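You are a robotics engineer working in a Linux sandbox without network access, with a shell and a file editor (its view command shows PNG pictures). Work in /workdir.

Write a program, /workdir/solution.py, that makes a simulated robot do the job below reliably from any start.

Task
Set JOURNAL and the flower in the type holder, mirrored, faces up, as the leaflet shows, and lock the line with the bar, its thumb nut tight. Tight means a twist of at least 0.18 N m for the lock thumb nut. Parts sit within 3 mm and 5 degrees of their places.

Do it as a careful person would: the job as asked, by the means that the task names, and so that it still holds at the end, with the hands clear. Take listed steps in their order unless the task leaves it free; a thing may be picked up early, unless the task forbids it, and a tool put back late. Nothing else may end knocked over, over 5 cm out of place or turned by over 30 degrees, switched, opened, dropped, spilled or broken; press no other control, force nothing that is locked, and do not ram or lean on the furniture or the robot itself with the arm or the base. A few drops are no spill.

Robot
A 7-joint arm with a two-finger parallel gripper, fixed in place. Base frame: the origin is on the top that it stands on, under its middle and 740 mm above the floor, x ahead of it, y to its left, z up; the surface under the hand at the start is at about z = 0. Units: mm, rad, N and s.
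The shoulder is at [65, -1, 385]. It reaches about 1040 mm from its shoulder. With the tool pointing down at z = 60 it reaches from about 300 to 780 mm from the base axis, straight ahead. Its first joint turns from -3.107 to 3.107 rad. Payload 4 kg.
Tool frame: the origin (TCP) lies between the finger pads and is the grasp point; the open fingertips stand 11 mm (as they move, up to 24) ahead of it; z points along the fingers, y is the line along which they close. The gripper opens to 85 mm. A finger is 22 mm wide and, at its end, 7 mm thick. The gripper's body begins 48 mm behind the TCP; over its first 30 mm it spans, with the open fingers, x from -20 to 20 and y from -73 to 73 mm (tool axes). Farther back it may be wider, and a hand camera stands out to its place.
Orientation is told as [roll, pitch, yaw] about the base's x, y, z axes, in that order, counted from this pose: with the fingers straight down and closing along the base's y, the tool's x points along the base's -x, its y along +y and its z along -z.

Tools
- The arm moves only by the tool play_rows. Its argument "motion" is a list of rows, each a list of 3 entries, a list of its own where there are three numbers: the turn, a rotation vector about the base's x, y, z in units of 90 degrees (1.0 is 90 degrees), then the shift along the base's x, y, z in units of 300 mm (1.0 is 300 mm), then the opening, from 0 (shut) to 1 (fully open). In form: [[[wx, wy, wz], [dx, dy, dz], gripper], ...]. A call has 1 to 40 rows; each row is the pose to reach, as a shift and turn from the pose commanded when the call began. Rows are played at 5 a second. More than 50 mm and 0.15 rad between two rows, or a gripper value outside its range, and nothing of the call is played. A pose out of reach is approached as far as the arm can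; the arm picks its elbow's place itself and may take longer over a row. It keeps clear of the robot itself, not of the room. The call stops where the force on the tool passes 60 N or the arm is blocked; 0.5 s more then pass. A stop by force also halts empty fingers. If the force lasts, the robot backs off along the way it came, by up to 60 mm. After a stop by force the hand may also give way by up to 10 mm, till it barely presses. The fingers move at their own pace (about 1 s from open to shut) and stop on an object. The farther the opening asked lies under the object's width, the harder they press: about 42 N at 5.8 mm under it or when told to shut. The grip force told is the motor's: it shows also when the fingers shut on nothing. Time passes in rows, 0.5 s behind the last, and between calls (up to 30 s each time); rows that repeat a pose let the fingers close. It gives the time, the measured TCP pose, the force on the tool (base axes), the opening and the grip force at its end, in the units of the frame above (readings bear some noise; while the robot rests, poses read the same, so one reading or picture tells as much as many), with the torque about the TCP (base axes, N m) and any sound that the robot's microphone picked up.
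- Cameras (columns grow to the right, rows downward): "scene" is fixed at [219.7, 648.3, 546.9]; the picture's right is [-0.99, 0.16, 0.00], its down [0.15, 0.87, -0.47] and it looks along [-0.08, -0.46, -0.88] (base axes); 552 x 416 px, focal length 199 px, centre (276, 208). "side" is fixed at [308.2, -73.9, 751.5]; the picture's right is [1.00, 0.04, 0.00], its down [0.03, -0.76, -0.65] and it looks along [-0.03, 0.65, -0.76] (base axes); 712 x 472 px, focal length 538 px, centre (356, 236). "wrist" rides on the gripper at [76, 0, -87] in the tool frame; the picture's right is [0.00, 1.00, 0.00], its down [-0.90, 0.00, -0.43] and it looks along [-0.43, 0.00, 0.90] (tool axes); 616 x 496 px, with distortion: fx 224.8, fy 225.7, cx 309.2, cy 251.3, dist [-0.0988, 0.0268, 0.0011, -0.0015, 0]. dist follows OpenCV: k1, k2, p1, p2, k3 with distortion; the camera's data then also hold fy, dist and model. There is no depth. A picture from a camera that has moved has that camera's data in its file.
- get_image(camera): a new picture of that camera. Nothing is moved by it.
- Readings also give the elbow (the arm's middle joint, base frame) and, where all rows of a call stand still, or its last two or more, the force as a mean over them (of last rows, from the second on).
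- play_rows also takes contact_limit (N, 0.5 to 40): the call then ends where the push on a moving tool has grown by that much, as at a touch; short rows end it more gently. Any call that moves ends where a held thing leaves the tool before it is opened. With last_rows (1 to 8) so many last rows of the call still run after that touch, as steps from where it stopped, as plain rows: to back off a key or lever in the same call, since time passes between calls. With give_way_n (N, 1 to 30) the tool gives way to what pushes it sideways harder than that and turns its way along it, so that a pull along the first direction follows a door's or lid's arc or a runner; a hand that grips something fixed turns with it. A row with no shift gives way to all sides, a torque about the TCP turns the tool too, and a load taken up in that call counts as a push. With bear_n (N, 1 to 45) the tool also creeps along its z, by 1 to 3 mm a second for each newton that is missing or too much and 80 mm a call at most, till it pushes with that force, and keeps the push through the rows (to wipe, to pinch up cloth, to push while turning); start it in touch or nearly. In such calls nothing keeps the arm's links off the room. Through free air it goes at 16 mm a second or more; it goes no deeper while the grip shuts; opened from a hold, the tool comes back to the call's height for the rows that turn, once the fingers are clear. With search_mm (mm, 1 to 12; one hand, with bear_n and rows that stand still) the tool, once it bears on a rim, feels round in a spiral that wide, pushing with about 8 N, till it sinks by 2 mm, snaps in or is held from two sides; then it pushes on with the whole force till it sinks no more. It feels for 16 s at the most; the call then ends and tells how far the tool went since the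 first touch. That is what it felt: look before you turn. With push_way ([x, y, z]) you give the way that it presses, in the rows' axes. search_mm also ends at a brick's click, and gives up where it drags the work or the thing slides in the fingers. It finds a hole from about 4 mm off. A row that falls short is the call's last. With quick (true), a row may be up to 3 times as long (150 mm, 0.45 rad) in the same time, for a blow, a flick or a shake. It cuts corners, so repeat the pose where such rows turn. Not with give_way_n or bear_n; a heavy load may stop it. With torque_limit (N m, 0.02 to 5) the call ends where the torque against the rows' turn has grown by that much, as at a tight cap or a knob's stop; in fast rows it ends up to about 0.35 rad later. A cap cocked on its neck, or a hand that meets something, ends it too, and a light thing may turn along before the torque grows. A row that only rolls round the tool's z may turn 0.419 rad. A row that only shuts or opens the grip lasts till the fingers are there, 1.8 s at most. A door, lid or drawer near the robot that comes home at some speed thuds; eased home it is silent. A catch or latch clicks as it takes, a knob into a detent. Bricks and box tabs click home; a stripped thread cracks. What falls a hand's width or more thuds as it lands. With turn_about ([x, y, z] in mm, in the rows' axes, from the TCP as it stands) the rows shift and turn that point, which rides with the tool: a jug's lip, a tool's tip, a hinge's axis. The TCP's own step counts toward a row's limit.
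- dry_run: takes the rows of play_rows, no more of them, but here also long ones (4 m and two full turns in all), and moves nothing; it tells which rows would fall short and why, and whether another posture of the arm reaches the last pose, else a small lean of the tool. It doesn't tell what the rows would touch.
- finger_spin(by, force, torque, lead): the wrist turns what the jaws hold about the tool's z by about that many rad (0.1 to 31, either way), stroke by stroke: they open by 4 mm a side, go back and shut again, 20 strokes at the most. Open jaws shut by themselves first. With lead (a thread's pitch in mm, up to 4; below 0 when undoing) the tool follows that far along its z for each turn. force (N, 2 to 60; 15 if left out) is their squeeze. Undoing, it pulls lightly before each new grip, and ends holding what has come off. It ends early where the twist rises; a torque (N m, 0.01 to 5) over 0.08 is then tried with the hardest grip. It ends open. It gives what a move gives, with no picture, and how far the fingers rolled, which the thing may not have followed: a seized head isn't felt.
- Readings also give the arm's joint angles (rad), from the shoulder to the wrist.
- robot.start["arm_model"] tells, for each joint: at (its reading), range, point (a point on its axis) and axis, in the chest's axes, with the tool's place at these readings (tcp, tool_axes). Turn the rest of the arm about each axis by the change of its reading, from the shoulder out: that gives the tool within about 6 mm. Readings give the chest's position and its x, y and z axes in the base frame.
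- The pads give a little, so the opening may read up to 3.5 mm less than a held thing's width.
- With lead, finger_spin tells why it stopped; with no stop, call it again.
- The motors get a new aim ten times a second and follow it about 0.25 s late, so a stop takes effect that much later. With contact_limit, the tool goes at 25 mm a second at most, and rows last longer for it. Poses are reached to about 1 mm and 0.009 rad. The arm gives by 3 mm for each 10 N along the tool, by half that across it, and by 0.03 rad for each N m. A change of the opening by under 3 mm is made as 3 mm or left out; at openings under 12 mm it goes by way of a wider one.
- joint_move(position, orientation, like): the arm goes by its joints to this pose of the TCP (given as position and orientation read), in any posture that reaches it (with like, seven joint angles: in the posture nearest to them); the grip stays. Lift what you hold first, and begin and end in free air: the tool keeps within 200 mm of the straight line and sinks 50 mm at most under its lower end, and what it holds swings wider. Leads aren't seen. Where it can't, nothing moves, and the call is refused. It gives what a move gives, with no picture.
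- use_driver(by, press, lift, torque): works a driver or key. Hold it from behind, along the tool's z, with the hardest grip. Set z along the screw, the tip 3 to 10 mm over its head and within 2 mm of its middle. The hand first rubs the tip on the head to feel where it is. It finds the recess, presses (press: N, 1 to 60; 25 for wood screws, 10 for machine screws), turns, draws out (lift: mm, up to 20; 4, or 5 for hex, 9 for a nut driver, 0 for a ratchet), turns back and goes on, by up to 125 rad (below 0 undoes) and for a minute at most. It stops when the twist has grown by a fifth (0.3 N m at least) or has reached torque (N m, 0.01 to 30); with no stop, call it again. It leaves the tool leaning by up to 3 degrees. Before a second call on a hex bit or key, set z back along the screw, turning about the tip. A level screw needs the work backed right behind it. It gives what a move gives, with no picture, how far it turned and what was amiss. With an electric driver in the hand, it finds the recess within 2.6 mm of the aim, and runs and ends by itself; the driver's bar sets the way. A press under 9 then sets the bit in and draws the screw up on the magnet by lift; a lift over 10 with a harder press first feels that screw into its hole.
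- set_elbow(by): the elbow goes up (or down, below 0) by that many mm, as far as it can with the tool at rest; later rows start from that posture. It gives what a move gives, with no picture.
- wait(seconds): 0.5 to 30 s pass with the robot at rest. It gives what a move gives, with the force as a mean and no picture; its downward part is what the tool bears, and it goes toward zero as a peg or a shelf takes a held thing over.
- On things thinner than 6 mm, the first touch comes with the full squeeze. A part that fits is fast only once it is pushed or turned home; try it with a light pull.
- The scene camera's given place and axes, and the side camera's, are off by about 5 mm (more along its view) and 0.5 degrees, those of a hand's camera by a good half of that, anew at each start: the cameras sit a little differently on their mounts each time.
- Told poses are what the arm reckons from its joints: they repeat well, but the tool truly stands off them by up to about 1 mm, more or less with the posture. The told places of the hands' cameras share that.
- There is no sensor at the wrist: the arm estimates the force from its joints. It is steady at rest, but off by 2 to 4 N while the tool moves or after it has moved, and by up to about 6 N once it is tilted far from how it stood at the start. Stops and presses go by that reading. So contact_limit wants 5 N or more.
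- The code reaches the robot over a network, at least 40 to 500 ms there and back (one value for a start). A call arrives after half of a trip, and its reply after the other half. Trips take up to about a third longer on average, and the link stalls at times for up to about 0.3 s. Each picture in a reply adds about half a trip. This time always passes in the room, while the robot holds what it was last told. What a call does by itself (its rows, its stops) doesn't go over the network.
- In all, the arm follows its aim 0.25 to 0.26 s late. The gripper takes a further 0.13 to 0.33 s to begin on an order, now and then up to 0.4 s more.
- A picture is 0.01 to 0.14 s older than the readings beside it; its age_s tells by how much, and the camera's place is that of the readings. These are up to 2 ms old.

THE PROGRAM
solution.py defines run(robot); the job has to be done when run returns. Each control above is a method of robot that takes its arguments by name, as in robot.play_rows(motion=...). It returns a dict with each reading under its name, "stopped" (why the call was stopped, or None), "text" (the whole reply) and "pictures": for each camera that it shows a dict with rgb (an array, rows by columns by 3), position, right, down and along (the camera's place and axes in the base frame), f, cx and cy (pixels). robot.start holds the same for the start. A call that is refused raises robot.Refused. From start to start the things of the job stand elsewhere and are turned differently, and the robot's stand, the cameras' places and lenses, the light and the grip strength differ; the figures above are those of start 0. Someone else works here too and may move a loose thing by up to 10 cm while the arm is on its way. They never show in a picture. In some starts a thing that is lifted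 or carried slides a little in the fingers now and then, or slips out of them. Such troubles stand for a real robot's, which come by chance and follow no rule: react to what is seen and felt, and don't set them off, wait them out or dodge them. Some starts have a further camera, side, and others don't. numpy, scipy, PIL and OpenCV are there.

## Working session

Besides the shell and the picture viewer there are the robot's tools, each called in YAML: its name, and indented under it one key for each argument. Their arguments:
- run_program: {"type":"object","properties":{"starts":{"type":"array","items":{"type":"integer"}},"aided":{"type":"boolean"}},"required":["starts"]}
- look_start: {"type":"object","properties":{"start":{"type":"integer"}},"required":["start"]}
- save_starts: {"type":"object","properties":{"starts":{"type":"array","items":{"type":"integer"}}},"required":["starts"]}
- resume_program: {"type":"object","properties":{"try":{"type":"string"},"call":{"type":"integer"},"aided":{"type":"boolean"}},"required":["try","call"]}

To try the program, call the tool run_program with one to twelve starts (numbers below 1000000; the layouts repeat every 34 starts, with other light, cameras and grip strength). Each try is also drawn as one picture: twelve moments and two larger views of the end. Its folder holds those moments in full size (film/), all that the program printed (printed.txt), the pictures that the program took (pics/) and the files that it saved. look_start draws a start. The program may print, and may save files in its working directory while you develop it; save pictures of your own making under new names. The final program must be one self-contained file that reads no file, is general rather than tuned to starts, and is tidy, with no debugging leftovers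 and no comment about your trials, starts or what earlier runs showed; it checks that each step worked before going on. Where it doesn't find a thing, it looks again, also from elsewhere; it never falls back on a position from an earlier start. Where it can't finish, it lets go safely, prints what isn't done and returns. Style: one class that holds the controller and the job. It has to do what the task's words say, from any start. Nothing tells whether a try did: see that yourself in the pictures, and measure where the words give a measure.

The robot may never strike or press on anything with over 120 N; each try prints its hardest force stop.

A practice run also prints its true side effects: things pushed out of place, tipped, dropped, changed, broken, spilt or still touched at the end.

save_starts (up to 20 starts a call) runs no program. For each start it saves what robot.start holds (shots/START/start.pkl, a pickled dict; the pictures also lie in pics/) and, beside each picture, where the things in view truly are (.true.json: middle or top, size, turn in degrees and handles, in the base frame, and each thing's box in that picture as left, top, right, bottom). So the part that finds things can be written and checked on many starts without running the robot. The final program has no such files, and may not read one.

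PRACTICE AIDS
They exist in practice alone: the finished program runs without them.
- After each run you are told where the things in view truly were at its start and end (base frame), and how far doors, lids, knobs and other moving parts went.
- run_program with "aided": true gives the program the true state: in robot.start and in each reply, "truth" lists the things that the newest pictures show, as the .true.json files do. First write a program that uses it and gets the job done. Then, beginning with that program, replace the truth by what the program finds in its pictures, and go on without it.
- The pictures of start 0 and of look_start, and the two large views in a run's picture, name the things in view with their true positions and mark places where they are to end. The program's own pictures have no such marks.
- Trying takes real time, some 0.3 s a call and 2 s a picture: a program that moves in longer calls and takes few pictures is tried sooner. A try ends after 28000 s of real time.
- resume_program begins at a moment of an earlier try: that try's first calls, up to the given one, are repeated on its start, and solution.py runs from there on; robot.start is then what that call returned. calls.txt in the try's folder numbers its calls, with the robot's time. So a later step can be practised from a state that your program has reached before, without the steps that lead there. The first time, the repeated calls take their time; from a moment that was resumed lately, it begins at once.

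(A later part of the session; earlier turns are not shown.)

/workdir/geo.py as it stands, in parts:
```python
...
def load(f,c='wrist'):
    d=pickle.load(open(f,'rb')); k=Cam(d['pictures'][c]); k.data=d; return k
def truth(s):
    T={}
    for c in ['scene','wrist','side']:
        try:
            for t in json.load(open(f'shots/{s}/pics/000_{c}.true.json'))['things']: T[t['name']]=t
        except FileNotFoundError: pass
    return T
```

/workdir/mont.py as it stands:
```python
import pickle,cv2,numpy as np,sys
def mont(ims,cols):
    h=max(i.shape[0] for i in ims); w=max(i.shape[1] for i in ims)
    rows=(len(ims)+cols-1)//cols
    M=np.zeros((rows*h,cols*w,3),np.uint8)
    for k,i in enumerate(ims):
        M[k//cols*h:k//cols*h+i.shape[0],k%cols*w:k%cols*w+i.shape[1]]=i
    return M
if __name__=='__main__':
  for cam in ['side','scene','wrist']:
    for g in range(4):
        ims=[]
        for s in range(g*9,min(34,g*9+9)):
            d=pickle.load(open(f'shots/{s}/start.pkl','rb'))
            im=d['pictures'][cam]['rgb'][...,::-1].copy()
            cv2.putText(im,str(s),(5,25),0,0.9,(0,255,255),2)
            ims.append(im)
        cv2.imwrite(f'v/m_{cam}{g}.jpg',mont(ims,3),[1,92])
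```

```bash
cd /workdir
cat > core.py <<'E'
"""Sets JOURNAL and the flower in the type holder and locks the line with the bar and its thumb nut."""
from types import SimpleNamespace as Record

import cv2
import numpy as np
from scipy.ndimage import map_coordinates
from scipy.optimize import least_squares
from scipy.spatial.transform import Rotation

# ---------------------------------------------------------------- poses (4 x 4, mm)


def wrap(angle):
    return (angle + np.pi) % (2 * np.pi) - np.pi


def pose(at=(0, 0, 0), turn=(0, 0, 0)):
    result = np.eye(4)
    result[:3, :3], result[:3, 3] = Rotation.from_rotvec(turn).as_matrix(), at
    return result


def shift(x=0.0, y=0.0, z=0.0):
    return pose((x, y, z))


def upright(at, yaw):
    return pose(at, (0, 0, yaw))


def hand(at, yaw, lean=0.0):
    """The tool, fingers down, its camera on the side yaw, the fingers leaning toward that side."""
    return upright(at, yaw) @ pose(turn=(0, -lean, 0)) @ pose(turn=(np.pi, 0, 0))


def apply(frame, points):
    return np.asarray(points, float) @ frame[:3, :3].T + frame[:3, 3]


def turn_of(frame):
    return Rotation.from_matrix(frame[:3, :3]).as_rotvec()


def yaw_of(frame):
    return np.arctan2(frame[1, 0], frame[0, 0])


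def blend(a, b, share):
    result = pose(turn=share * turn_of(b @ inv(a))) @ a
    result[:3, 3] = a[:3, 3] + share * (b - a)[:3, 3]
    return result


inv = np.linalg.inv
SHOULDER = np.array([60.0, 0.0, 385.0])
WRIST_BEHIND_TCP = 309.5


def bearing(point):
    return np.arctan2(point[1] - SHOULDER[1], point[0] - SHOULDER[0])


def wrist_twist(tool):
    """About the angle of the last joint with the elbow up."""
    return wrap(yaw_of(tool) - bearing(apply(tool, (0, 0, -WRIST_BEHIND_TCP))))


def stretch(tool):
    return np.linalg.norm(apply(tool, (0, 0, -WRIST_BEHIND_TCP)) - SHOULDER)


# ---------------------------------------------------------------- the things, in their own frames


def box(x, y, z):
    return np.array([[a, b, c] for a in x for b in y for c in z], float)


def ring(radius, z, x=0.0, y=0.0, count=24):
    t = np.arange(count) * 2 * np.pi / count
    return np.c_[x + radius * np.cos(t), y + radius * np.sin(t), np.full(count, z)]


# Pictures are compared in tints: log red/green, log green/blue and a little log brightness, against the table's.
TINT = np.array([[1, -1, 0], [0, 1, -1], [0, 0.15, 0]], np.float32).T
WOOD, STEEL, LABEL, NAVY = (0.22, 0.08, -0.17), (-0.06, -0.15, -0.07), (0.02, 0, -0.02), (-0.22, -0.42, -0.17)

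# The holder's x runs from the stud to the closed end; the label lies on its -y side.
HOLDER = Record(half=(128, 44), level=28, blobs=[
    (box((-119.5, 119.5), (-34.6, 34.6), (0, 28)), WOOD), (box((26, 100.3), (-31.2, -18.9), (28,)), LABEL),
    (box((-94.2, -30.3), (-15, 15), (28, 43)), STEEL), (box((-30.3, 103.2), (-15, 15), (28, 50)), STEEL)])

# ---------------------------------------------------------------- pictures


def project(view, points, camera=None):
    q = apply(inv(view.camera if camera is None else camera), points)
    depth = np.maximum(q[..., 2], 0.42 * np.linalg.norm(q, axis=-1))
    x, y = q[..., 0] / depth, q[..., 1] / depth
    k1, k2, p1, p2, k3 = view.dist
    r = x * x + y * y
    gain = 1 + r * (k1 + r * (k2 + r * k3))
    bent = [x * gain + 2 * p1 * x * y + p2 * (r + 2 * x * x), y * gain + p1 * (r + 2 * y * y) + 2 * p2 * x * y]
    return np.stack(bent, -1) * view.focal + view.centre


def clear_of_hand(pixels):
    u, v = pixels[..., 0], pixels[..., 1]
    return (u > 2) & (u < 613) & (v > 3) & (v < 272 + 0.4 * np.maximum(abs(u - 309) - 90, 0))


def flatten(view, image, plane, half, step):
    """Resamples an image onto the x-y plane of a frame; also tells which cells the camera sees."""
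    x, y = np.meshgrid(*(np.arange(-round(h / step), round(h / step) + 1) * step for h in half))
    pixels = project(view, apply(plane, np.stack([x, y, 0 * x], -1))).astype(np.float32)
    return cv2.remap(image, pixels, None, cv2.INTER_CUBIC, borderMode=cv2.BORDER_REPLICATE), clear_of_hand(pixels)


def render(shape, eye, step):
    """How a shape, seen from the point eye, should look in the plane at its level."""
    size = np.round(np.array(shape.half) / step).astype(int)
    pattern = np.zeros((3 * (2 * size[1] + 1), 3 * (2 * size[0] + 1), 3), np.float32)
    for points, colour in shape.blobs:
        flat = eye[:2] + (points[:, :2] - eye[:2]) * ((shape.level - eye[2]) / (points[:, 2:] - eye[2]))
        corners = np.round(16 * (3 * (flat / step + size) + 1)).astype(np.int32)
        cv2.fillConvexPoly(pattern, cv2.convexHull(corners), colour, shift=4)
    return cv2.GaussianBlur(pattern, (0, 0), 2.5)[1::3, 1::3].copy()


def match(view, shape, near, reach, step, turns, count=1):
    """The best poses of a shape within reach of the pose near, turned about its z by one of the turns."""
    pixel = np.linalg.norm((view.camera - near)[:3, 3]) / view.focal[0]
    image = cv2.GaussianBlur(view.tint, (0, 0), max(0.3, 0.4 * step / pixel))
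    found = []
    for turn in turns:
        frame = near @ pose(turn=(0, 0, turn))
        pattern = render(shape, (inv(frame) @ view.camera)[:3, 3], step)
        flat, seen = flatten(view, image, frame @ shift(z=shape.level), np.array(shape.half) + reach, step)
        score = cv2.matchTemplate(flat, pattern, cv2.TM_CCOEFF_NORMED)
        h, w = pattern.shape[0] // 2, pattern.shape[1] // 2
        score[cv2.blur(seen.astype(np.float32), pattern.shape[1::-1])[h:-h, w:-w] < 0.9] = -1
        for _ in range(count):
            r, c = np.unravel_index(score.argmax(), score.shape)
            found.append(Record(score=score[r, c], pose=frame @ shift((c - score.shape[1] // 2) * step, (r - score.shape[0] // 2) * step)))
            cv2.circle(score, (int(c), int(r)), min(h, w) * 2, -1, -1)
    best = []
    for f in sorted(found, key=lambda f: -f.score):
        if len(best) < count and all(np.linalg.norm((f.pose - b.pose)[:3, 3]) > 2 * min(shape.half) for b in best):
            best.append(f)
    return best


def degrees(first, last, step):
    return np.radians(np.arange(first, last + step / 2, step))


def spot_holder(view):
    below = shift(*view.camera[:2, 3])
    turns = np.r_[degrees(-8, 8, 2), degrees(172, 188, 2)]
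    found = [match(view, HOLDER, f.pose, 40, 2.5, turns)[0] for f in match(view, HOLDER, below, 500, 7, degrees(0, 175, 7.5), 3)]
    return max(found, key=lambda f: f.score * (250 < np.linalg.norm(f.pose[:2, 3]) < 800))


def holder_edges():
    """Points and normals on the outline of the holder's top, then on its label and its four screws."""
    points, normals = [], []
    for (x0, x1), (y0, y1), z in (((-119.55, 119.55), (-34.6, 34.6), 27.5), ((26, 100.3), (-31.2, -18.9), 28.1)):
        corners = np.array([[x0, y0, z], [x1, y0, z], [x1, y1, z], [x0, y1, z]])
        for a, b in zip(corners, np.roll(corners, -1, 0)):
            length = np.linalg.norm(b - a)
            count = int(1.3 * np.sqrt(length))
            points.append(a + np.outer(np.linspace(3, length - 3, count), (b - a) / length))
            normals.append(np.tile(np.cross(b - a, (0, 0, 1)) / length, (count, 1)))
    for x, y, z in box((-107.05, 107.05), (-25, 25), (29.2,)):
        points.append(ring(3.76, z, x, y, 12))
        normals.append(ring(1, 0, count=12))
    return np.vstack(points), np.vstack(normals), sum(map(len, points[:4]))


def find_edges(view, camera, points, normals, reach):
    """For each point the strongest edge within reach pixels along its normal: pixel, direction and whether there is one."""
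    pixels = project(view, points, camera)
    along = project(view, points + 0.1 * np.cross(normals, (0, 0, 1)), camera) - pixels
    across = along[:, ::-1] * [1, -1] / np.linalg.norm(along, axis=1, keepdims=True)
    steps = np.arange(-reach - 0.5, reach + 0.51, 0.25)
    u, v = np.moveaxis(pixels[:, None] + steps[:, None] * across[:, None], -1, 0)
    image = cv2.GaussianBlur(view.rgb.astype(np.float32), (0, 0), 0.5)
    profile = np.stack([map_coordinates(image[..., k], [v, u], order=3) for k in range(3)], -1)
    slope, steps = np.linalg.norm(profile[:, 4:] - profile[:, :-4], axis=-1), steps[2:-2]
    peaks = slope[:, 1:-1] * (slope[:, 1:-1] >= slope[:, :-2]) * (slope[:, 1:-1] > slope[:, 2:])
    best = (peaks * np.exp(-(steps[1:-1] / reach) ** 2)).argmax(1)
    a, b, c = (slope[np.arange(len(points)), best + k] for k in range(3))
    offset = steps[best + 1] + 0.125 * (a - c) / np.minimum(a - 2 * b + c, -1e-6)
    return pixels + offset[:, None] * across, across, clear_of_hand(pixels) & (peaks.max(1) > 12)


def fit_holder(views, holder):
    """Fits the holder's pose and the error of the camera's mount to the holder's edges in views from above."""
    points, normals, outline = holder_edges()
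    spread = np.r_[20, 20, 0.5, 0.1, [5] * 3, [0.008] * 3, ([0.4] * 3 + [0.001] * 3) * len(views)]

    def unpack(x):
        x = x * spread
        mount = pose(x[4:7], x[7:10])
        return holder @ upright(x[:3], x[3]), mount, [v.told @ mount @ pose(e[:3], e[3:]) for v, e in zip(views, x[10:].reshape(-1, 6))]

    def misses(x):
        frame, _, cameras = unpack(x)
        return np.concatenate([((project(v, apply(frame, points[ok]), camera) - pixels[ok]) * across[ok]).sum(1)
                               for v, camera, (pixels, across, ok) in zip(views, cameras, edges)])

    def residuals(x):
        r = misses(x) / (0.15 * reach)
        return np.r_[np.sign(r) * np.sqrt(2 * np.log1p(r * r / 2)), x]

    x = np.zeros(len(spread))
    for reach in (12, 7, 4, 2.5, 1.5):
        frame, _, cameras = unpack(x)
        edges = [find_edges(v, camera, apply(frame, points), normals @ frame[:3, :3].T, reach) for v, camera in zip(views, cameras)]
        for _, _, ok in edges:
            ok[outline:] &= reach < 5
        x = least_squares(residuals, x, max_nfev=10).x
    frame, mount, _ = unpack(x)
    return frame, mount, (abs(misses(x)) < 0.6).sum() / (len(views) * len(points))


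class Failure(Exception):
    pass


class Typesetter:
    def __init__(self, robot):
        self.robot = robot
        self.reading = robot.start
        self.tool = self.measured()
        self.grip = 1.0
        self.mount_error = np.eye(4)
        self.mount = np.eye(4)
        self.pictures = 0
        self.holder = None

    # ------------------------------------------------------------ moving and looking

    def measured(self):
        turn = Rotation.from_euler("xyz", self.reading["orientation"]).as_rotvec()
        return pose(self.reading["position"], turn) @ pose(turn=(0, np.pi, 0))

    def rows(self, poses, grip):
        return [[list(turn_of(p @ inv(self.tool)) / (np.pi / 2)), list((p - self.tool)[:3, 3] / 300), grip] for p in poses]

    def path(self, goals, step):
        """Poses from the tool through the goals; the hand turns the way that keeps the last joint off its ends."""
        poses, start = [], self.tool
        for goal in goals:
            swing = wrist_twist(goal) - wrist_twist(start)
            spin = swing + wrap(yaw_of(goal) - yaw_of(start) - swing)
            unspun = goal.copy()
            unspun[:3, :3] = (upright((0, 0, 0), -spin) @ goal)[:3, :3]
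            angle = np.hypot(spin, np.linalg.norm(turn_of(unspun @ inv(start))))
            count = int(max(np.linalg.norm((goal - start)[:3, 3]) / step, angle / 0.135)) + 1
            for share in np.arange(1, count + 1) / count:
                p = blend(start, unspun, share)
                p[:3, :3] = (upright((0, 0, 0), share * spin) @ p)[:3, :3]
                poses.append(p)
            start = goal
        return poses

    def move(self, *goals, step=45, grip=None, **options):
        """Moves through the goals and tells whether the tool got there."""
        self.grip = self.grip if grip is None else grip
        poses = self.path(goals, step) + [goals[-1]]
        while poses:
            part, poses = poses[:40], poses[40:]
            self.reading = self.robot.play_rows(motion=self.rows(part, self.grip), **options)
            if self.reading["stopped"] or "out of reach" in self.reading["text"]:
                self.tool = self.measured()
                return False
            self.tool = part[-1]
        self.tool = blend(self.tool, self.measured(), 0.25)
        return True

    def look(self):
        picture = self.robot.get_image(camera="wrist")["pictures"]["wrist"]
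        axes = Rotation.from_matrix(np.array([picture[k] for k in ("right", "down", "along")]).T)
        told = pose(picture["position"], axes.as_rotvec())
        self.pictures += 1
        self.mount = blend(self.mount, inv(self.measured()) @ told, 1 / self.pictures)
        return Record(rgb=picture["rgb"], tint=np.log(picture["rgb"].astype(np.float32) + 12) @ TINT, told=told,
                      camera=told @ self.mount_error, tool=told @ inv(self.mount), dist=picture["dist"],
                      focal=np.array([picture["f"], picture["fy"]]), centre=np.array([picture["cx"], picture["cy"]]))

    def over(self, point, height, yaw=None, ahead=76):
        """A pose at that height with the point in front of the fingers, leaning as far as the arm's reach needs."""
        yaw = bearing(point) if yaw is None else yaw
        for lean in sorted(np.arange(-0.7, 0.71, 0.05), key=abs):
            tool = hand(point, yaw, lean) @ shift(-ahead, 0, -height)
            if 275 < stretch(tool) < 715:
                return tool
        return hand(point, yaw) @ shift(-ahead, 0, -height)

    # ------------------------------------------------------------ the holder

    def locate_holder(self):
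        """Looks round from close to the base, clear of the walls, then measures the holder and the camera's mount."""
        side = bearing(self.tool[:3, 3])
        joint = self.reading["joint angles"][6]
        self.move(upright(self.tool[:3, 3], -np.sign(joint)) @ pose(turn=turn_of(self.tool)))
        for swing, yaw in ((0, 0), (0, 0.9), (0, -0.9), (-0.5, -0.9), (0.5, 0.9), (-1.0, -0.9), (1.0, 0.9)):
            at = apply(upright(SHOULDER * [1, 1, 0], side + swing), (340, 0, 320))
            self.move(hand(at, side + swing + yaw, 0.2))
            found = spot_holder(self.look())
            if found.score > 0.72 and self.measure_holder(found.pose):
                return
        raise Failure("the type holder was not found")

    def measure_holder(self, holder):
        yaw = yaw_of(holder)
        yaw += np.pi * (abs(wrap(yaw - bearing(holder[:3, 3]))) > 1.9)
        self.move(hand(holder[:3, 3], yaw) @ shift(-50, 0, -310))
        self.overview = self.look()
        found = spot_holder(self.overview)
        if found.score < 0.75 or np.linalg.norm((found.pose - holder)[:3, 3]) > 40:
            return False
        holder, views = match(self.overview, HOLDER, found.pose, 6, 1.2, degrees(-2, 2, 0.5))[0].pose, []
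        for turn, back, height in ((0, 55, 190), (1.4, 76, 125), (-1.4, 76, 125), (-1.4, 76, 100)):
            self.move(hand(apply(holder, (0, -8, 0)), yaw + turn) @ shift(-back, 0, -height))
            views.append(self.look())
        holder, mount_error, agreement = fit_holder(views, holder)
        if agreement < 0.6:
            return False
        self.holder, self.mount_error, self.work_yaw = holder, mount_error, yaw
        return True
E
cat > debug.py <<'E'


# ======== debug appendix
import pickle, builtins, time, inspect, traceback
np.set_printoptions(precision=2, suppress=True, linewidth=200)
def log(*a):
    with open("log.txt", "a") as f: builtins.print(*a, file=f)
def ps(T): return '(%.1f %.1f %.1f | %.1f t%.1f)' % (*T[:3, 3], np.degrees(yaw_of(T)), np.degrees(np.arccos(min(1, abs(T[2, 2])))))
class Spy:
    def __init__(s, r): s.r = r; s.start = r.start; s.Refused = r.Refused; s.n = 0; s.truth = {}; s.pic = 0
    def __getattr__(s, name):
        f = getattr(s.r, name)
        def g(**kw):
            r = f(**kw); s.n += 1
            who = '<'.join(x.function for x in inspect.stack(0)[1:5] if x.function not in ('move', 'look', 'run', '<module>'))
            for t in r.get('truth') or []: s.truth[t['name']] = t
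            if name == 'get_image':
                s.pic += 1; s.raw = r; log(s.n, 'pic', s.pic, who)
            elif name == 'dry_run': log(s.n, 'dry', r['text'][:110].replace('\n', ' '))
            else:
                ex = [l[:150] for l in r['text'].split('\n') if l.split(':')[0] not in ('time_s','position','orientation','wrist_force','torque','opening','gripper_force','joint angles','elbow','chest position','chest axes',"joints allow a turn about the tool's z of",'stops so far','mean force')]
                log(s.n, '%.0fs' % r['time_s'], name if name != 'play_rows' else '', who, {k: v for k, v in kw.items() if k != 'motion'} or '', r['position'], 'F', r['wrist_force'], 'o', r['opening'], r['gripper_force'], 'j7 %.1f' % r['joint angles'][6], ex or '')
            return r
        return g
_look = Typesetter.look
def look(self):
    v = _look(self); d = {k: x for k, x in vars(v).items() if k != 'tint'}; d['truth'] = self.robot.raw.get('truth'); d['holder'] = self.holder; d['reading'] = {k: x for k, x in self.reading.items() if k not in ('pictures', 'truth')}
    pickle.dump(d, open('v%03d.pkl' % self.robot.pic, 'wb')); return v
Typesetter.look = look
_fit = fit_holder
def fit_holder(views, holder):
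    t = time.process_time(); r = _fit(views, holder); log('FIT', ps(holder), '->', ps(r[0]), 'mount', r[1][:3, 3], turn_of(r[1]) * 1000, 'agree %.2f' % r[2], 'cpu %.1f' % (time.process_time() - t)); return r
E
cat > exp.py <<'E'
def run(robot):
    s=Spy(robot); j=Typesetter(s); j.locate_holder()
    for t in robot.start['truth']: s.truth.setdefault(t['name'],t)
    T=s.truth; c=lambda n:np.array(T[n]['centre'])*[1,1,0]
    case=(c('letter n type')+c('letter o type'))/2
    j.move(j.over(case,175,ahead=60)); j.look()
    for n in ['letter j type','letter l type']:
        y=np.radians(T[n]['yaw']); y+=np.pi*(abs(wrap(y-bearing(c(n))))>1.9)
        j.move(j.over(c(n)+[0,0,28],52,y,35),grip=.4); j.look()
    j.move(shift(z=100)@j.tool,j.over(j.holder[:3,3],300,ahead=140)); j.look()
    for n in ['lock bar','lock thumb nut']:
        if n in T:
            j.move(j.over(c(n),130,ahead=30)); j.look()
E
cat > mk.sh <<'E'
#!/bin/bash
cd /workdir
if [ "$1" = final ]; then cp core.py solution.py; else cat core.py debug.py ${1:-dev.py} > solution.py; fi
python -c "import ast;ast.parse(open('solution.py').read())"
E
chmod +x mk.sh; ./mk.sh exp.py
```

```text
(no output)
```

run_program:
  starts: [34,35]
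  aided: true

```text
start 34: the program ran to its end; ended at 70 s after 49 calls; force stops 0; side effects: none; picture: runs/011_start34/film.png
truly, at the start (base frame, mm): letter j type middle [385.0, 717.0, 17.0], turned 30.0 degrees; letter o type middle [369.0, 653.0, 17.0], turned 30.0 degrees; letter u type middle [353.0, 588.0, 17.0], turned 30.0 degrees; letter r type middle [409.0, 676.0, 17.0], turned 30.0 degrees; letter n type middle [329.0, 630.0, 17.0], turned 30.0 degrees; letter a type middle [265.0, 649.0, 17.0], turned 30.0 degrees; letter l type middle [289.0, 607.0, 17.0], turned 30.0 degrees; flower type middle [393.0, 611.0, 17.0], turned 30.0 degrees; lock bar middle [142.0, 234.0, 5.0], turned 85.0 degrees; lock thumb nut middle [75.0, 278.0, 6.0], turned 124.0 degrees; leaflet middle [-15.0, 686.0, 133.0], turned 53.0 degrees; letter t type middle [313.0, 565.0, 17.0], turned 30.0 degrees
truly, at the end (base frame, mm): letter j type middle [385.0, 717.0, 17.0], turned 30.0 degrees; letter o type middle [369.0, 653.0, 17.0], turned 30.0 degrees; letter u type middle [353.0, 588.0, 17.0], turned 30.0 degrees; letter r type middle [409.0, 676.0, 17.0], turned 30.0 degrees; letter n type middle [329.0, 630.0, 17.0], turned 30.0 degrees; letter a type middle [265.0, 649.0, 17.0], turned 30.0 degrees; letter l type middle [289.0, 607.0, 17.0], turned 30.0 degrees; flower type middle [393.0, 611.0, 17.0], turned 30.0 degrees; lock bar middle [142.0, 234.0, 5.0], turned 85.0 degrees; lock thumb nut middle [75.0, 278.0, 6.0], turned 124.0 degrees; letter t type middle [313.0, 565.0, 17.0], turned 30.0 degrees; foil proof board middle [-315.0, 372.0, 2.0], turned 51.0 degrees; leaflet middle [-15.0, 686.0, 133.0], turned 53.0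 degrees

start 35: the program ran to its end; ended at 39 s after 27 calls; force stops 0; side effects: none; picture: runs/011_start35/film.png
truly, at the start (base frame, mm): letter j type middle [802.0, 202.0, 17.0], turned -30.0 degrees; letter o type middle [738.0, 184.0, 17.0], turned -30.0 degrees; letter u type middle [674.0, 166.0, 17.0], turned -30.0 degrees; letter r type middle [778.0, 161.0, 17.0], turned -30.0 degrees; letter n type middle [699.0, 207.0, 17.0], turned -30.0 degrees; letter a type middle [683.0, 272.0, 17.0], turned -30.0 degrees; letter l type middle [659.0, 231.0, 17.0], turned -30.0 degrees; flower type middle [714.0, 143.0, 17.0], turned -30.0 degrees; lock bar middle [263.0, 191.0, 5.0], turned 122.0 degrees; lock thumb nut middle [291.0, 286.0, 6.0], turned -11.0 degrees
truly, at the end (base frame, mm): letter j type middle [802.0, 202.0, 17.0], turned -30.0 degrees; letter o type middle [738.0, 184.0, 17.0], turned -30.0 degrees; letter u type middle [674.0, 166.0, 17.0], turned -30.0 degrees; letter r type middle [778.0, 161.0, 17.0], turned -30.0 degrees; letter n type middle [699.0, 207.0, 17.0], turned -30.0 degrees; letter a type middle [683.0, 272.0, 17.0], turned -30.0 degrees; letter l type middle [659.0, 231.0, 17.0], turned -30.0 degrees; flower type middle [714.0, 143.0, 17.0], turned -30.0 degrees; lock bar middle [263.0, 191.0, 5.0], turned 122.0 degrees; lock thumb nut middle [291.0, 286.0, 6.0], turned -11.0 degrees; leaflet middle [459.0, 457.0, 133.0], turned -7.0 degrees; foil proof board middle [90.0, 436.0, 2.0], turned 6.0 degrees; letter t type middle [635.0, 189.0, 17.0], turned -30.0 degrees
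```

```bash
cd /workdir && cat runs/011*/log.txt | grep -v " pic " | cut -c1-220
```

```text
1 1s  locate_holder  [78.7, 414.6, 365.9] F [-0.8, 1.8, 0.2] o 85.2 0.0 j7 1.6 ["stopped in row 2: the arm was blocked (arm near the robot's body); the commanded pose is now the measured one"]
2 4s  locate_holder  [75.3, 339.4, 320.2] F [-0.3, 1.6, 2.1] o 85.2 0.1 j7 0.0 
4 7s  measure_holder<locate_holder  [69.2, 379.2, 316.0] F [-0.8, 0.9, 0.8] o 85.2 0.0 j7 -0.4 ["stopped in row 4: the arm was blocked (arm near the robot's body); the commanded pose is now the measured one"]
6 8s  measure_holder<locate_holder  [69.0, 379.2, 315.8] F [-1.4, 0.2, 1.1] o 85.2 0.0 j7 -0.4 ["stopped in row 2: the arm was blocked (arm near the robot's body); the commanded pose is now the measured one"]
8 10s  measure_holder<locate_holder  [146.4, 398.6, 125.4] F [-1.4, 0.7, 1.6] o 85.2 0.1 j7 0.5 
10 16s  measure_holder<locate_holder  [39.9, 505.1, 125.3] F [0.1, 0.3, -0.2] o 85.2 0.1 j7 -1.8 
12 17s  measure_holder<locate_holder  [40.4, 504.8, 100.2] F [-0.6, 1.5, -0.1] o 85.2 0.1 j7 -1.7 
FIT (96.7 466.6 0.0 | 45.0 t0.0) -> (94.1 467.4 0.2 | 43.9 t0.0) mount [ 1.39 -3.97 -0.52] [-3.68 -8.63 13.5 ] agree 0.54 cpu 0.7
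14 23s  locate_holder  [74.9, 339.4, 320.1] F [1.0, 1.9, 0.9] o 85.2 0.1 j7 1.1 
16 27s  measure_holder<locate_holder  [56.0, 424.3, 310.1] F [-0.1, 0.4, 0.9] o 85.2 0.2 j7 -0.8 
18 29s  measure_holder<locate_holder  [67.3, 421.5, 189.6] F [0.3, 0.5, 1.7] o 85.2 0.1 j7 -0.9 
20 32s  measure_holder<locate_holder  [149.6, 398.2, 124.9] F [0.0, 1.5, 1.8] o 85.2 0.1 j7 0.3 
22 37s  measure_holder<locate_holder  [43.4, 504.2, 125.0] F [-0.9, 1.5, 0.2] o 85.2 0.0 j7 -1.9 
24 38s  measure_holder<locate_holder  [44.2, 504.4, 99.8] F [-1.4, 1.6, 0.4] o 85.2 0.1 j7 -1.9 
FIT (100.1 466.2 0.0 | 45.0 t0.0) -> (97.1 460.0 0.0 | 45.6 t0.0) mount [1.47 2.27 2.53] [-9.5   6.83 -3.23] agree 0.59 cpu 0.7
26 43s  locate_holder  [75.4, 338.9, 320.6] F [0.8, 2.1, 1.0] o 85.2 0.1 j7 -1.2 
28 44s  measure_holder<locate_holder  [63.8, 429.8, 309.6] F [-0.3, 0.3, 0.0] o 85.2 0.1 j7 -0.9 
30 46s  measure_holder<locate_holder  [65.6, 421.3, 190.5] F [-0.1, 1.7, 0.1] o 85.2 0.2 j7 -1.0 
32 49s  measure_holder<locate_holder  [148.1, 398.5, 124.7] F [0.3, 1.5, 0.0] o 85.2 0.1 j7 0.2 
34 54s  measure_holder<locate_holder  [42.2, 504.3, 125.1] F [0.8, 1.5, 0.0] o 85.2 0.1 j7 -2.1 
36 55s  measure_holder<locate_holder  [43.0, 504.6, 100.4] F [-0.4, 0.7, 1.9] o 85.2 0.0 j7 -2.1 
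FIT (98.9 465.9 0.0 | 45.0 t0.0) -> (97.6 459.9 0.0 | 45.0 t0.0) mount [1.16 2.68 2.81] [-6.38  3.07  2.22] agree 0.68 cpu 0.7
38 60s  _run_code  [324.5, 586.7, 175.0] F [0.2, 1.1, 0.8] o 85.2 0.1 j7 -0.2 
40 62s  _run_code  [345.7, 694.6, 71.2] F [-0.8, 2.0, -0.4] o 34.1 0.1 j7 -0.8 
42 64s  _run_code  [259.1, 588.7, 79.9] F [-0.2, 0.0, 0.4] o 34.1 0.2 j7 -0.8 
44 67s  _run_code  [86.0, 320.3, 300.0] F [0.6, 3.1, 0.5] o 33.6 0.0 j7 -0.2 
46 68s  _run_code  [138.1, 223.9, 132.7] F [-1.2, 0.9, 0.4] o 34.1 0.2 j7 -0.4 
48 70s  _run_code  [73.5, 254.8, 132.0] F [1.2, 0.0, 0.2] o 33.6 0.0 j7 -0.5 
1 2s  locate_holder  [517.5, -167.4, 274.6] F [0.9, 0.2, 0.9] o 85.2 0.0 j7 -1.6 
2 6s  locate_holder  [378.8, -116.6, 320.1] F [2.4, -0.1, 0.1] o 85.2 0.1 j7 0.0 
4 9s  locate_holder  [379.0, -116.7, 320.3] F [1.5, -2.8, 0.0] o 85.2 0.1 j7 1.2 
6 12s  measure_holder<locate_holder  [397.7, 203.0, 309.9] F [1.4, -1.7, 0.2] o 85.2 0.0 j7 -0.4 
8 14s  measure_holder<locate_holder  [391.8, 197.8, 189.8] F [1.2, -1.5, 1.4] o 85.2 0.1 j7 -0.3 
10 17s  measure_holder<locate_holder  [434.1, 122.4, 125.2] F [0.3, -0.3, 1.7] o 85.2 0.0 j7 1.0 
12 22s  measure_holder<locate_holder  [435.0, 272.3, 124.6] F [0.1, -0.2, 1.1] o 85.2 0.0 j7 -1.4 
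14 23s  measure_holder<locate_holder  [435.6, 271.7, 99.4] F [0.2, -0.2, 0.9] o 85.2 0.0 j7 -1.3 
FIT (447.4 205.3 0.0 | 0.0 t0.0) -> (445.3 206.2 -0.0 | -0.0 t0.0) mount [-0.43  1.84 -3.59] [-3.04 -0.99 -0.06] agree 0.95 cpu 0.6
16 28s  _run_code  [661.1, 177.9, 174.9] F [-0.2, -0.8, 0.8] o 85.2 0.1 j7 0.2 
18 30s  _run_code  [765.2, 223.7, 74.0] F [2.3, -0.1, -0.6] o 34.0 0.1 j7 -0.8 
20 32s  _run_code  [628.9, 248.5, 80.7] F [0.7, -1.8, -0.9] o 34.0 0.1 j7 -0.6 
22 35s  _run_code  [321.6, 139.5, 300.2] F [1.3, -0.3, 0.7] o 34.0 0.0 j7 0.1 
24 37s  _run_code  [246.2, 175.4, 131.5] F [0.5, -1.2, -0.5] o 34.0 0.0 j7 0.2 
26 39s  _run_code  [272.5, 263.3, 130.3] F [0.5, 0.2, -0.6] o 34.0 0.0 j7 0.2 
```

```bash
cd /workdir && cat > dv.py <<'E'
import pickle,glob,cv2,numpy as np
from core import *
from mont import mont
def V(run,n):
    d=glob.glob(f'/workdir/runs/{run}*')[0] if not run.startswith('/') else run
    v=Record(**pickle.load(open(f'{d}/v{n:03d}.pkl','rb'))); v.tint=np.log(v.rgb.astype(np.float32)+12)@TINT; return v
def ps(T): return '(%.1f %.1f %.1f | %.1f t%.1f)' % (*T[:3, 3], np.degrees(yaw_of(T)), np.degrees(np.arccos(min(1, abs(T[2, 2])))))
np.set_printoptions(precision=2, suppress=True, linewidth=200)
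def big(v,k=2,h=330): return cv2.resize(v.rgb[:h,:,::-1],None,fx=k,fy=k,interpolation=cv2.INTER_CUBIC)
def dots(im,uv,k=2,c=(0,255,0)):
    for u in uv: cv2.circle(im,tuple(np.round(((u+.5)*k-.5)*16).astype(int)),14,c,-1,16,4)
E
cat > t8.py <<'E'
from dv import *
vs=[V('011_start34',n) for n in (15,16,17,18)]
h=upright((98.9,465.9,0),np.radians(45)); f,m,a=fit_holder(vs,h); print(ps(f),a)
P,N,o=holder_edges(); ims=[]
for v in vs:
    im=big(v); dots(im,project(v,apply(f,P),v.told@m)); ims.append(im[:,150:1100])
cv2.imwrite('v/a.jpg',mont(ims,2))
E
python t8.py
```

```text
(97.6 459.9 0.0 | 45.0 t0.0) 0.6847826086956522
```

View /workdir/v/a.jpg

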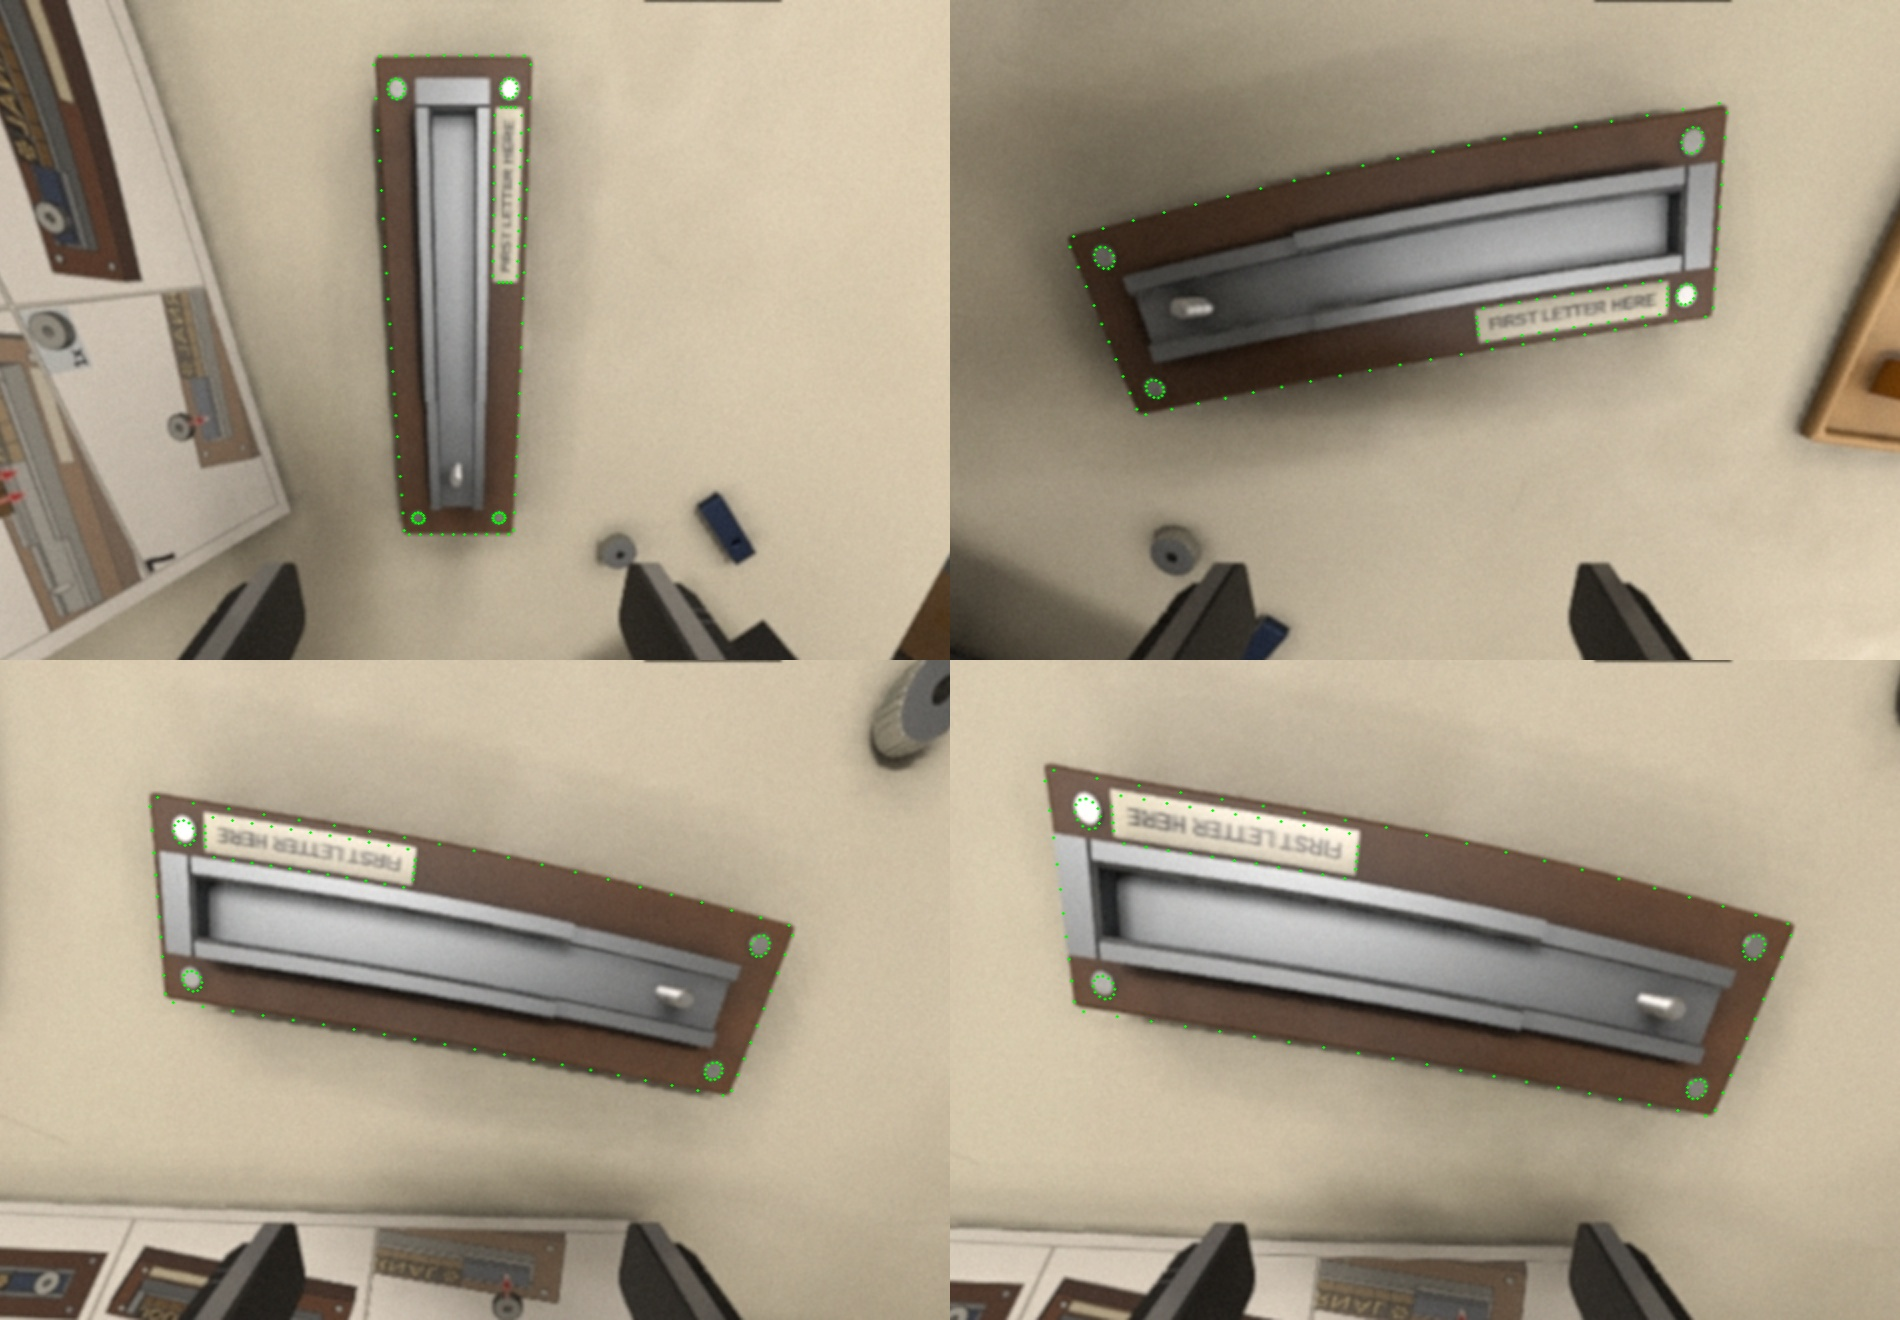

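```bash
cd /workdir && python - <<'E'
s=open('core.py').read()
a=s.index('def holder_edges'); b=s.index('def fit_holder')
s=s[:a]+'''def holder_edges():
    """Points, outward normals and the sign of the change in brightness: the top's outline, the label, the screws."""
    points, normals, signs = [], [], []
    for (x0, x1), (y0, y1), z, sign in (((-119.55, 119.55), (-34.6, 34.6), 27.5, 1), ((26, 100.3), (-31.2, -18.9), 28.1, -1)):
        corners = np.array([[x0, y0, z], [x1, y0, z], [x1, y1, z], [x0, y1, z]])
        for a, b in zip(corners, np.roll(corners, -1, 0)):
            length = np.linalg.norm(b - a)
            count = int(1.3 * np.sqrt(length))
            points.append(a + np.outer(np.linspace(3, length - 3, count), (b - a) / length))
            normals.append(np.tile(np.cross(b - a, (0, 0, 1)) / length, (count, 1)))
            signs += [sign] * count
    for x, y, z in box((-107.05, 107.05), (-25, 25), (29.2,)):
        points.append(ring(3.76, z, x, y, 12))
        normals.append(ring(1, 0, count=12))
        signs += [0] * 12
    return np.vstack(points), np.vstack(normals), np.array(signs)


def find_edges(view, camera, points, normals, signs, reach):
    """For each point the strongest edge within reach pixels along its normal: pixel, direction, whether there is one."""
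    pixels = project(view, points, camera)
    along = project(view, points + 0.1 * np.cross(normals, (0, 0, 1)), camera) - pixels
    across = along[:, ::-1] * [1, -1] / np.linalg.norm(along, axis=1, keepdims=True)
    across *= np.sign(((project(view, points + normals, camera) - pixels) * across).sum(1, keepdims=True))
    steps = np.arange(-reach - 0.5, reach + 0.51, 0.25)
    u, v = np.moveaxis(pixels[:, None] + steps[:, None] * across[:, None], -1, 0)
    image = cv2.GaussianBlur(view.rgb.astype(np.float32), (0, 0), 0.5)
    profile = np.stack([map_coordinates(image[..., k], [v, u], order=3) for k in range(3)], -1)
    change, steps = profile[:, 4:] - profile[:, :-4], steps[2:-2]
    slope = np.linalg.norm(change, axis=-1) * (change[..., 1] * signs[:, None] >= 0)
    peaks = slope[:, 1:-1] * (slope[:, 1:-1] >= slope[:, :-2]) * (slope[:, 1:-1] > slope[:, 2:])
    best = (peaks * np.exp(-(steps[1:-1] / reach) ** 2)).argmax(1)
    a, b, c = (slope[np.arange(len(points)), best + k] for k in range(3))
    offset = steps[best + 1] + 0.125 * (a - c) / np.minimum(a - 2 * b + c, -1e-6)
    return pixels + offset[:, None] * across, across, clear_of_hand(pixels) & (peaks.max(1) > 12)


'''+s[b:]
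s=s.replace("points, normals, outline = holder_edges()","points, normals, signs = holder_edges()")
s=s.replace("normals @ frame[:3, :3].T, reach)","normals @ frame[:3, :3].T, signs, reach)").replace("ok[outline:] &= reach < 5","ok &= (signs > 0) | (reach < 5)").replace("(12, 7, 4, 2.5, 1.5)","(18, 9, 4, 2.5, 1.5)")
open('core.py','w').write(s)
E
cat > t8.py <<'E'
from dv import *
for r,ns,h in [('011_start34',(15,16,17,18),(98.9,465.9,45)),('011_start34',(9,10,11,12),(100.1,466.2,45)),('011_start34',(3,4,5,6),(96.7,466.6,45)),('011_start35',(4,5,6,7),(447.4,205.3,0))]:
  vs=[V(r,n) for n in ns]
  for e in [(0,0,0),(4,4,1),(-4,-4,-1)]:
    f,m,a=fit_holder(vs,upright((h[0]+e[0],h[1]+e[1],0),np.radians(h[2]+e[2]))); print(ps(f),m[:3,3],turn_of(m)*1e3,round(a,2))
E
python t8.py
cat > exp.py <<'E'
def run(robot):
    s=Spy(robot); j=Typesetter(s); g=hand((63.8,429.8,310),np.radians(45))
    j.move(g); log(j.reading['joint angles'],j.reading['elbow'])
    for k in range(3):
        j.reading=s.set_elbow(by=-30); j.tool=j.measured(); log(j.reading['joint angles'],j.reading['elbow'])
        if j.move(g): break
    log(j.reading['joint angles'],j.reading['elbow'])
    for az in (1.9,1.2,2.2,0.9):
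        j.move(hand(apply(upright((60,0,0),az),(400,0,200)),az)); log(j.reading['joint angles'],j.reading['elbow'])
E
./mk.sh exp.py
```

```text
(97.8 459.6 0.0 | 44.9 t0.0) [1.47 3.8  3.34] [-2.21  3.34  0.2 ] 0.88
(97.8 459.6 0.0 | 44.9 t0.0) [1.47 3.8  3.34] [-2.21  3.39  0.11] 0.88
(97.8 459.6 0.0 | 44.9 t0.0) [1.47 3.81 3.35] [-2.21  3.3   0.29] 0.88
(97.7 459.5 0.0 | 44.8 t0.0) [1.56 3.56 3.18] [-4.07  2.99  1.04] 0.88
(97.7 459.5 0.0 | 44.9 t0.0) [1.56 3.56 3.18] [-4.07  3.04  0.95] 0.88
(97.7 459.5 0.0 | 44.8 t0.0) [1.56 3.56 3.19] [-4.07  2.95  1.13] 0.88
(97.8 459.6 0.0 | 44.9 t0.0) [1.37 4.18 3.49] [-0.25  3.53  0.93] 0.87
(97.8 459.6 0.0 | 44.9 t0.0) [1.37 4.18 3.49] [-0.25  3.57  0.84] 0.87
(97.8 459.6 0.0 | 44.9 t0.0) [1.37 4.18 3.49] [-0.25  3.48  1.03] 0.87
(445.3 206.2 -0.0 | -0.0 t0.0) [-0.43  1.83 -3.59] [-3.07 -0.97 -0.06] 0.94
(445.3 206.2 -0.0 | -0.0 t0.0) [-0.43  1.83 -3.59] [-3.07 -0.93 -0.15] 0.94
(445.3 206.2 -0.0 | -0.0 t0.0) [-0.43  1.83 -3.59] [-3.07 -1.01  0.03] 0.94
```

resume_program:
  try: "runs/011_start34"
  call: 2
  aided: true

```text
start 34: the program ran to its end; ended at 21 s after 7 calls; force stops 0; side effects: none; picture: runs/012_start34/film.png
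truly, at the start (base frame, mm): letter j type middle [385.0, 717.0, 17.0], turned 30.0 degrees; letter o type middle [369.0, 653.0, 17.0], turned 30.0 degrees; letter u type middle [353.0, 588.0, 17.0], turned 30.0 degrees; letter r type middle [409.0, 676.0, 17.0], turned 30.0 degrees; letter n type middle [329.0, 630.0, 17.0], turned 30.0 degrees; letter a type middle [265.0, 649.0, 17.0], turned 30.0 degrees; letter l type middle [289.0, 607.0, 17.0], turned 30.0 degrees; flower type middle [393.0, 611.0, 17.0], turned 30.0 degrees; lock bar middle [142.0, 234.0, 5.0], turned 85.0 degrees; lock thumb nut middle [75.0, 278.0, 6.0], turned 124.0 degrees; leaflet middle [-15.0, 686.0, 133.0], turned 53.0 degrees; letter t type middle [313.0, 565.0, 17.0], turned 30.0 degrees
truly, at the end (base frame, mm): letter j type middle [385.0, 717.0, 17.0], turned 30.0 degrees; letter o type middle [369.0, 653.0, 17.0], turned 30.0 degrees; letter u type middle [353.0, 588.0, 17.0], turned 30.0 degrees; letter r type middle [409.0, 676.0, 17.0], turned 30.0 degrees; letter n type middle [329.0, 630.0, 17.0], turned 30.0 degrees; letter a type middle [265.0, 649.0, 17.0], turned 30.0 degrees; letter l type middle [289.0, 607.0, 17.0], turned 30.0 degrees; flower type middle [393.0, 611.0, 17.0], turned 30.0 degrees; lock bar middle [142.0, 234.0, 5.0], turned 85.0 degrees; lock thumb nut middle [75.0, 278.0, 6.0], turned 124.0 degrees; letter t type middle [313.0, 565.0, 17.0], turned 30.0 degrees; type case middle [349.0, 641.0, 6.0], turned 30.0 degrees; letter d type middle [305.0, 672.0, 17.0], turned 30.0 degrees; letter e type middle [345.0, 695.0, 17.0], turned 30.0 degrees
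```

```bash
cd /workdir && cat runs/012*/log.txt | grep -v " pic " | cut -c1-220
```

```text
1 6s  _run_code  [69.0, 385.6, 314.8] F [-1.5, 2.8, 0.1] o 85.2 0.0 j7 -0.5 ["stopped in row 5: the arm was blocked (arm near the robot's body); the commanded pose is now the measured one"]
[1.482, 0.234, -0.115, 1.916, 0.086, 0.909, -0.494] [74.0, 95.9, 794.0]
2 9s set_elbow _run_code<_run_module_as_main {'by': -30} [69.2, 385.3, 314.8] F [-2.6, 1.4, 0.6] o 85.2 0.2 j7 -0.9 
[0.764, 0.44, -1.11, 1.895, 0.534, 1.025, -0.948] [191.9, 113.8, 768.0]
3 10s  _run_code  [63.6, 429.5, 310.1] F [0.1, 1.8, 0.5] o 85.2 0.1 j7 -1.2 
[0.951, 0.557, -0.932, 1.682, 0.48, 1.154, -1.227] [192.9, 173.1, 745.0]
4 13s  _run_code  [-69.5, 378.5, 200.4] F [-1.2, 1.0, 1.8] o 85.2 0.1 j7 -0.8 
[1.22, 0.785, -1.065, 1.937, 0.86, 0.958, -0.813] [168.8, 273.0, 686.2]
5 15s  _run_code  [205.1, 373.1, 200.1] F [0.0, 1.3, 1.1] o 85.2 0.1 j7 -0.7 
[0.56, 0.733, -0.967, 1.934, 0.773, 0.899, -0.73] [299.9, 140.8, 701.0]
6 18s  _run_code  [-175.8, 323.0, 200.5] F [0.2, 1.3, 0.5] o 85.2 0.0 j7 -0.8 
[1.506, 0.808, -1.1, 1.932, 0.88, 0.986, -0.833] [88.0, 298.9, 679.0]
7 21s  _run_code  [308.8, 313.0, 200.2] F [-1.4, 1.0, 0.5] o 85.2 0.0 j7 -0.7 
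[0.284, 0.71, -0.923, 1.937, 0.738, 0.876, -0.7] [322.0, 68.0, 707.0]
```

```bash
cd /workdir && python - <<'E'
s=open('core.py').read()
s=s.replace('''    def look(self):
''','''    def travel(self, *goals, **options):
        """A move through free air; where the elbow meets the robot's own stand, it is swung aside."""
        for _ in range(3):
            if self.move(*goals, **options):
                return True
            if "robot's body" not in self.reading["text"]:
                break
            self.reading = self.robot.set_elbow(by=-30)
            self.tool = self.measured()
            goals = goals[int(np.argmin([np.linalg.norm((g - self.tool)[:3, 3]) for g in goals])):]
        return False

    def look(self):
''')
a=s.index('    def locate_holder')
s=s[:a]+s[a:].replace('self.move(','self.travel(').replace('''((0, 55, 190), (1.4, 76, 125), (-1.4, 76, 125), (-1.4, 76, 100)):
''','''((0, 55, 190), (1.5, 76, 140), (1.5, 76, 110), (-1.5, 76, 110)):
            turn = np.clip(turn, -2.2 - twist, 2.2 - twist)
''').replace('''        self.travel(hand(holder[:3, 3], yaw) @ shift(-50, 0, -310))''','''        twist = wrap(yaw - bearing(holder[:3, 3]))
        self.travel(hand(holder[:3, 3], yaw) @ shift(-50, 0, -300))''').replace("> 1.9)","> 1.7)").replace("agreement < 0.6","agreement < 0.7")
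open('core.py','w').write(s)
E
cat > exp.py <<'E'
def run(robot):
    s=Spy(robot); j=Typesetter(s); j.locate_holder()
    for t in robot.start['truth']: s.truth.setdefault(t['name'],t)
    T=s.truth; c=lambda n:np.array(T[n]['centre'])*[1,1,0]
    case=(c('letter n type')+c('letter o type'))/2
    j.travel(j.over(case,175,ahead=60)); j.look()
    for n in ['letter j type','letter l type']:
        y=np.radians(T[n]['yaw']); y+=np.pi*(abs(wrap(y-bearing(c(n))))>1.9)
        j.travel(j.over(c(n)+[0,0,28],52,y,35),grip=.4); j.look()
    j.travel(shift(z=100)@j.tool,j.over(j.holder[:3,3],300,ahead=140)); j.look()
    for n in ['lock bar','lock thumb nut']:
        if n in T:
            j.travel(j.over(c(n),130,ahead=30)); j.look()
    pickle.dump(T,open('truth.pkl','wb'))
E
./mk.sh exp.py
```

```text
(no output)
```

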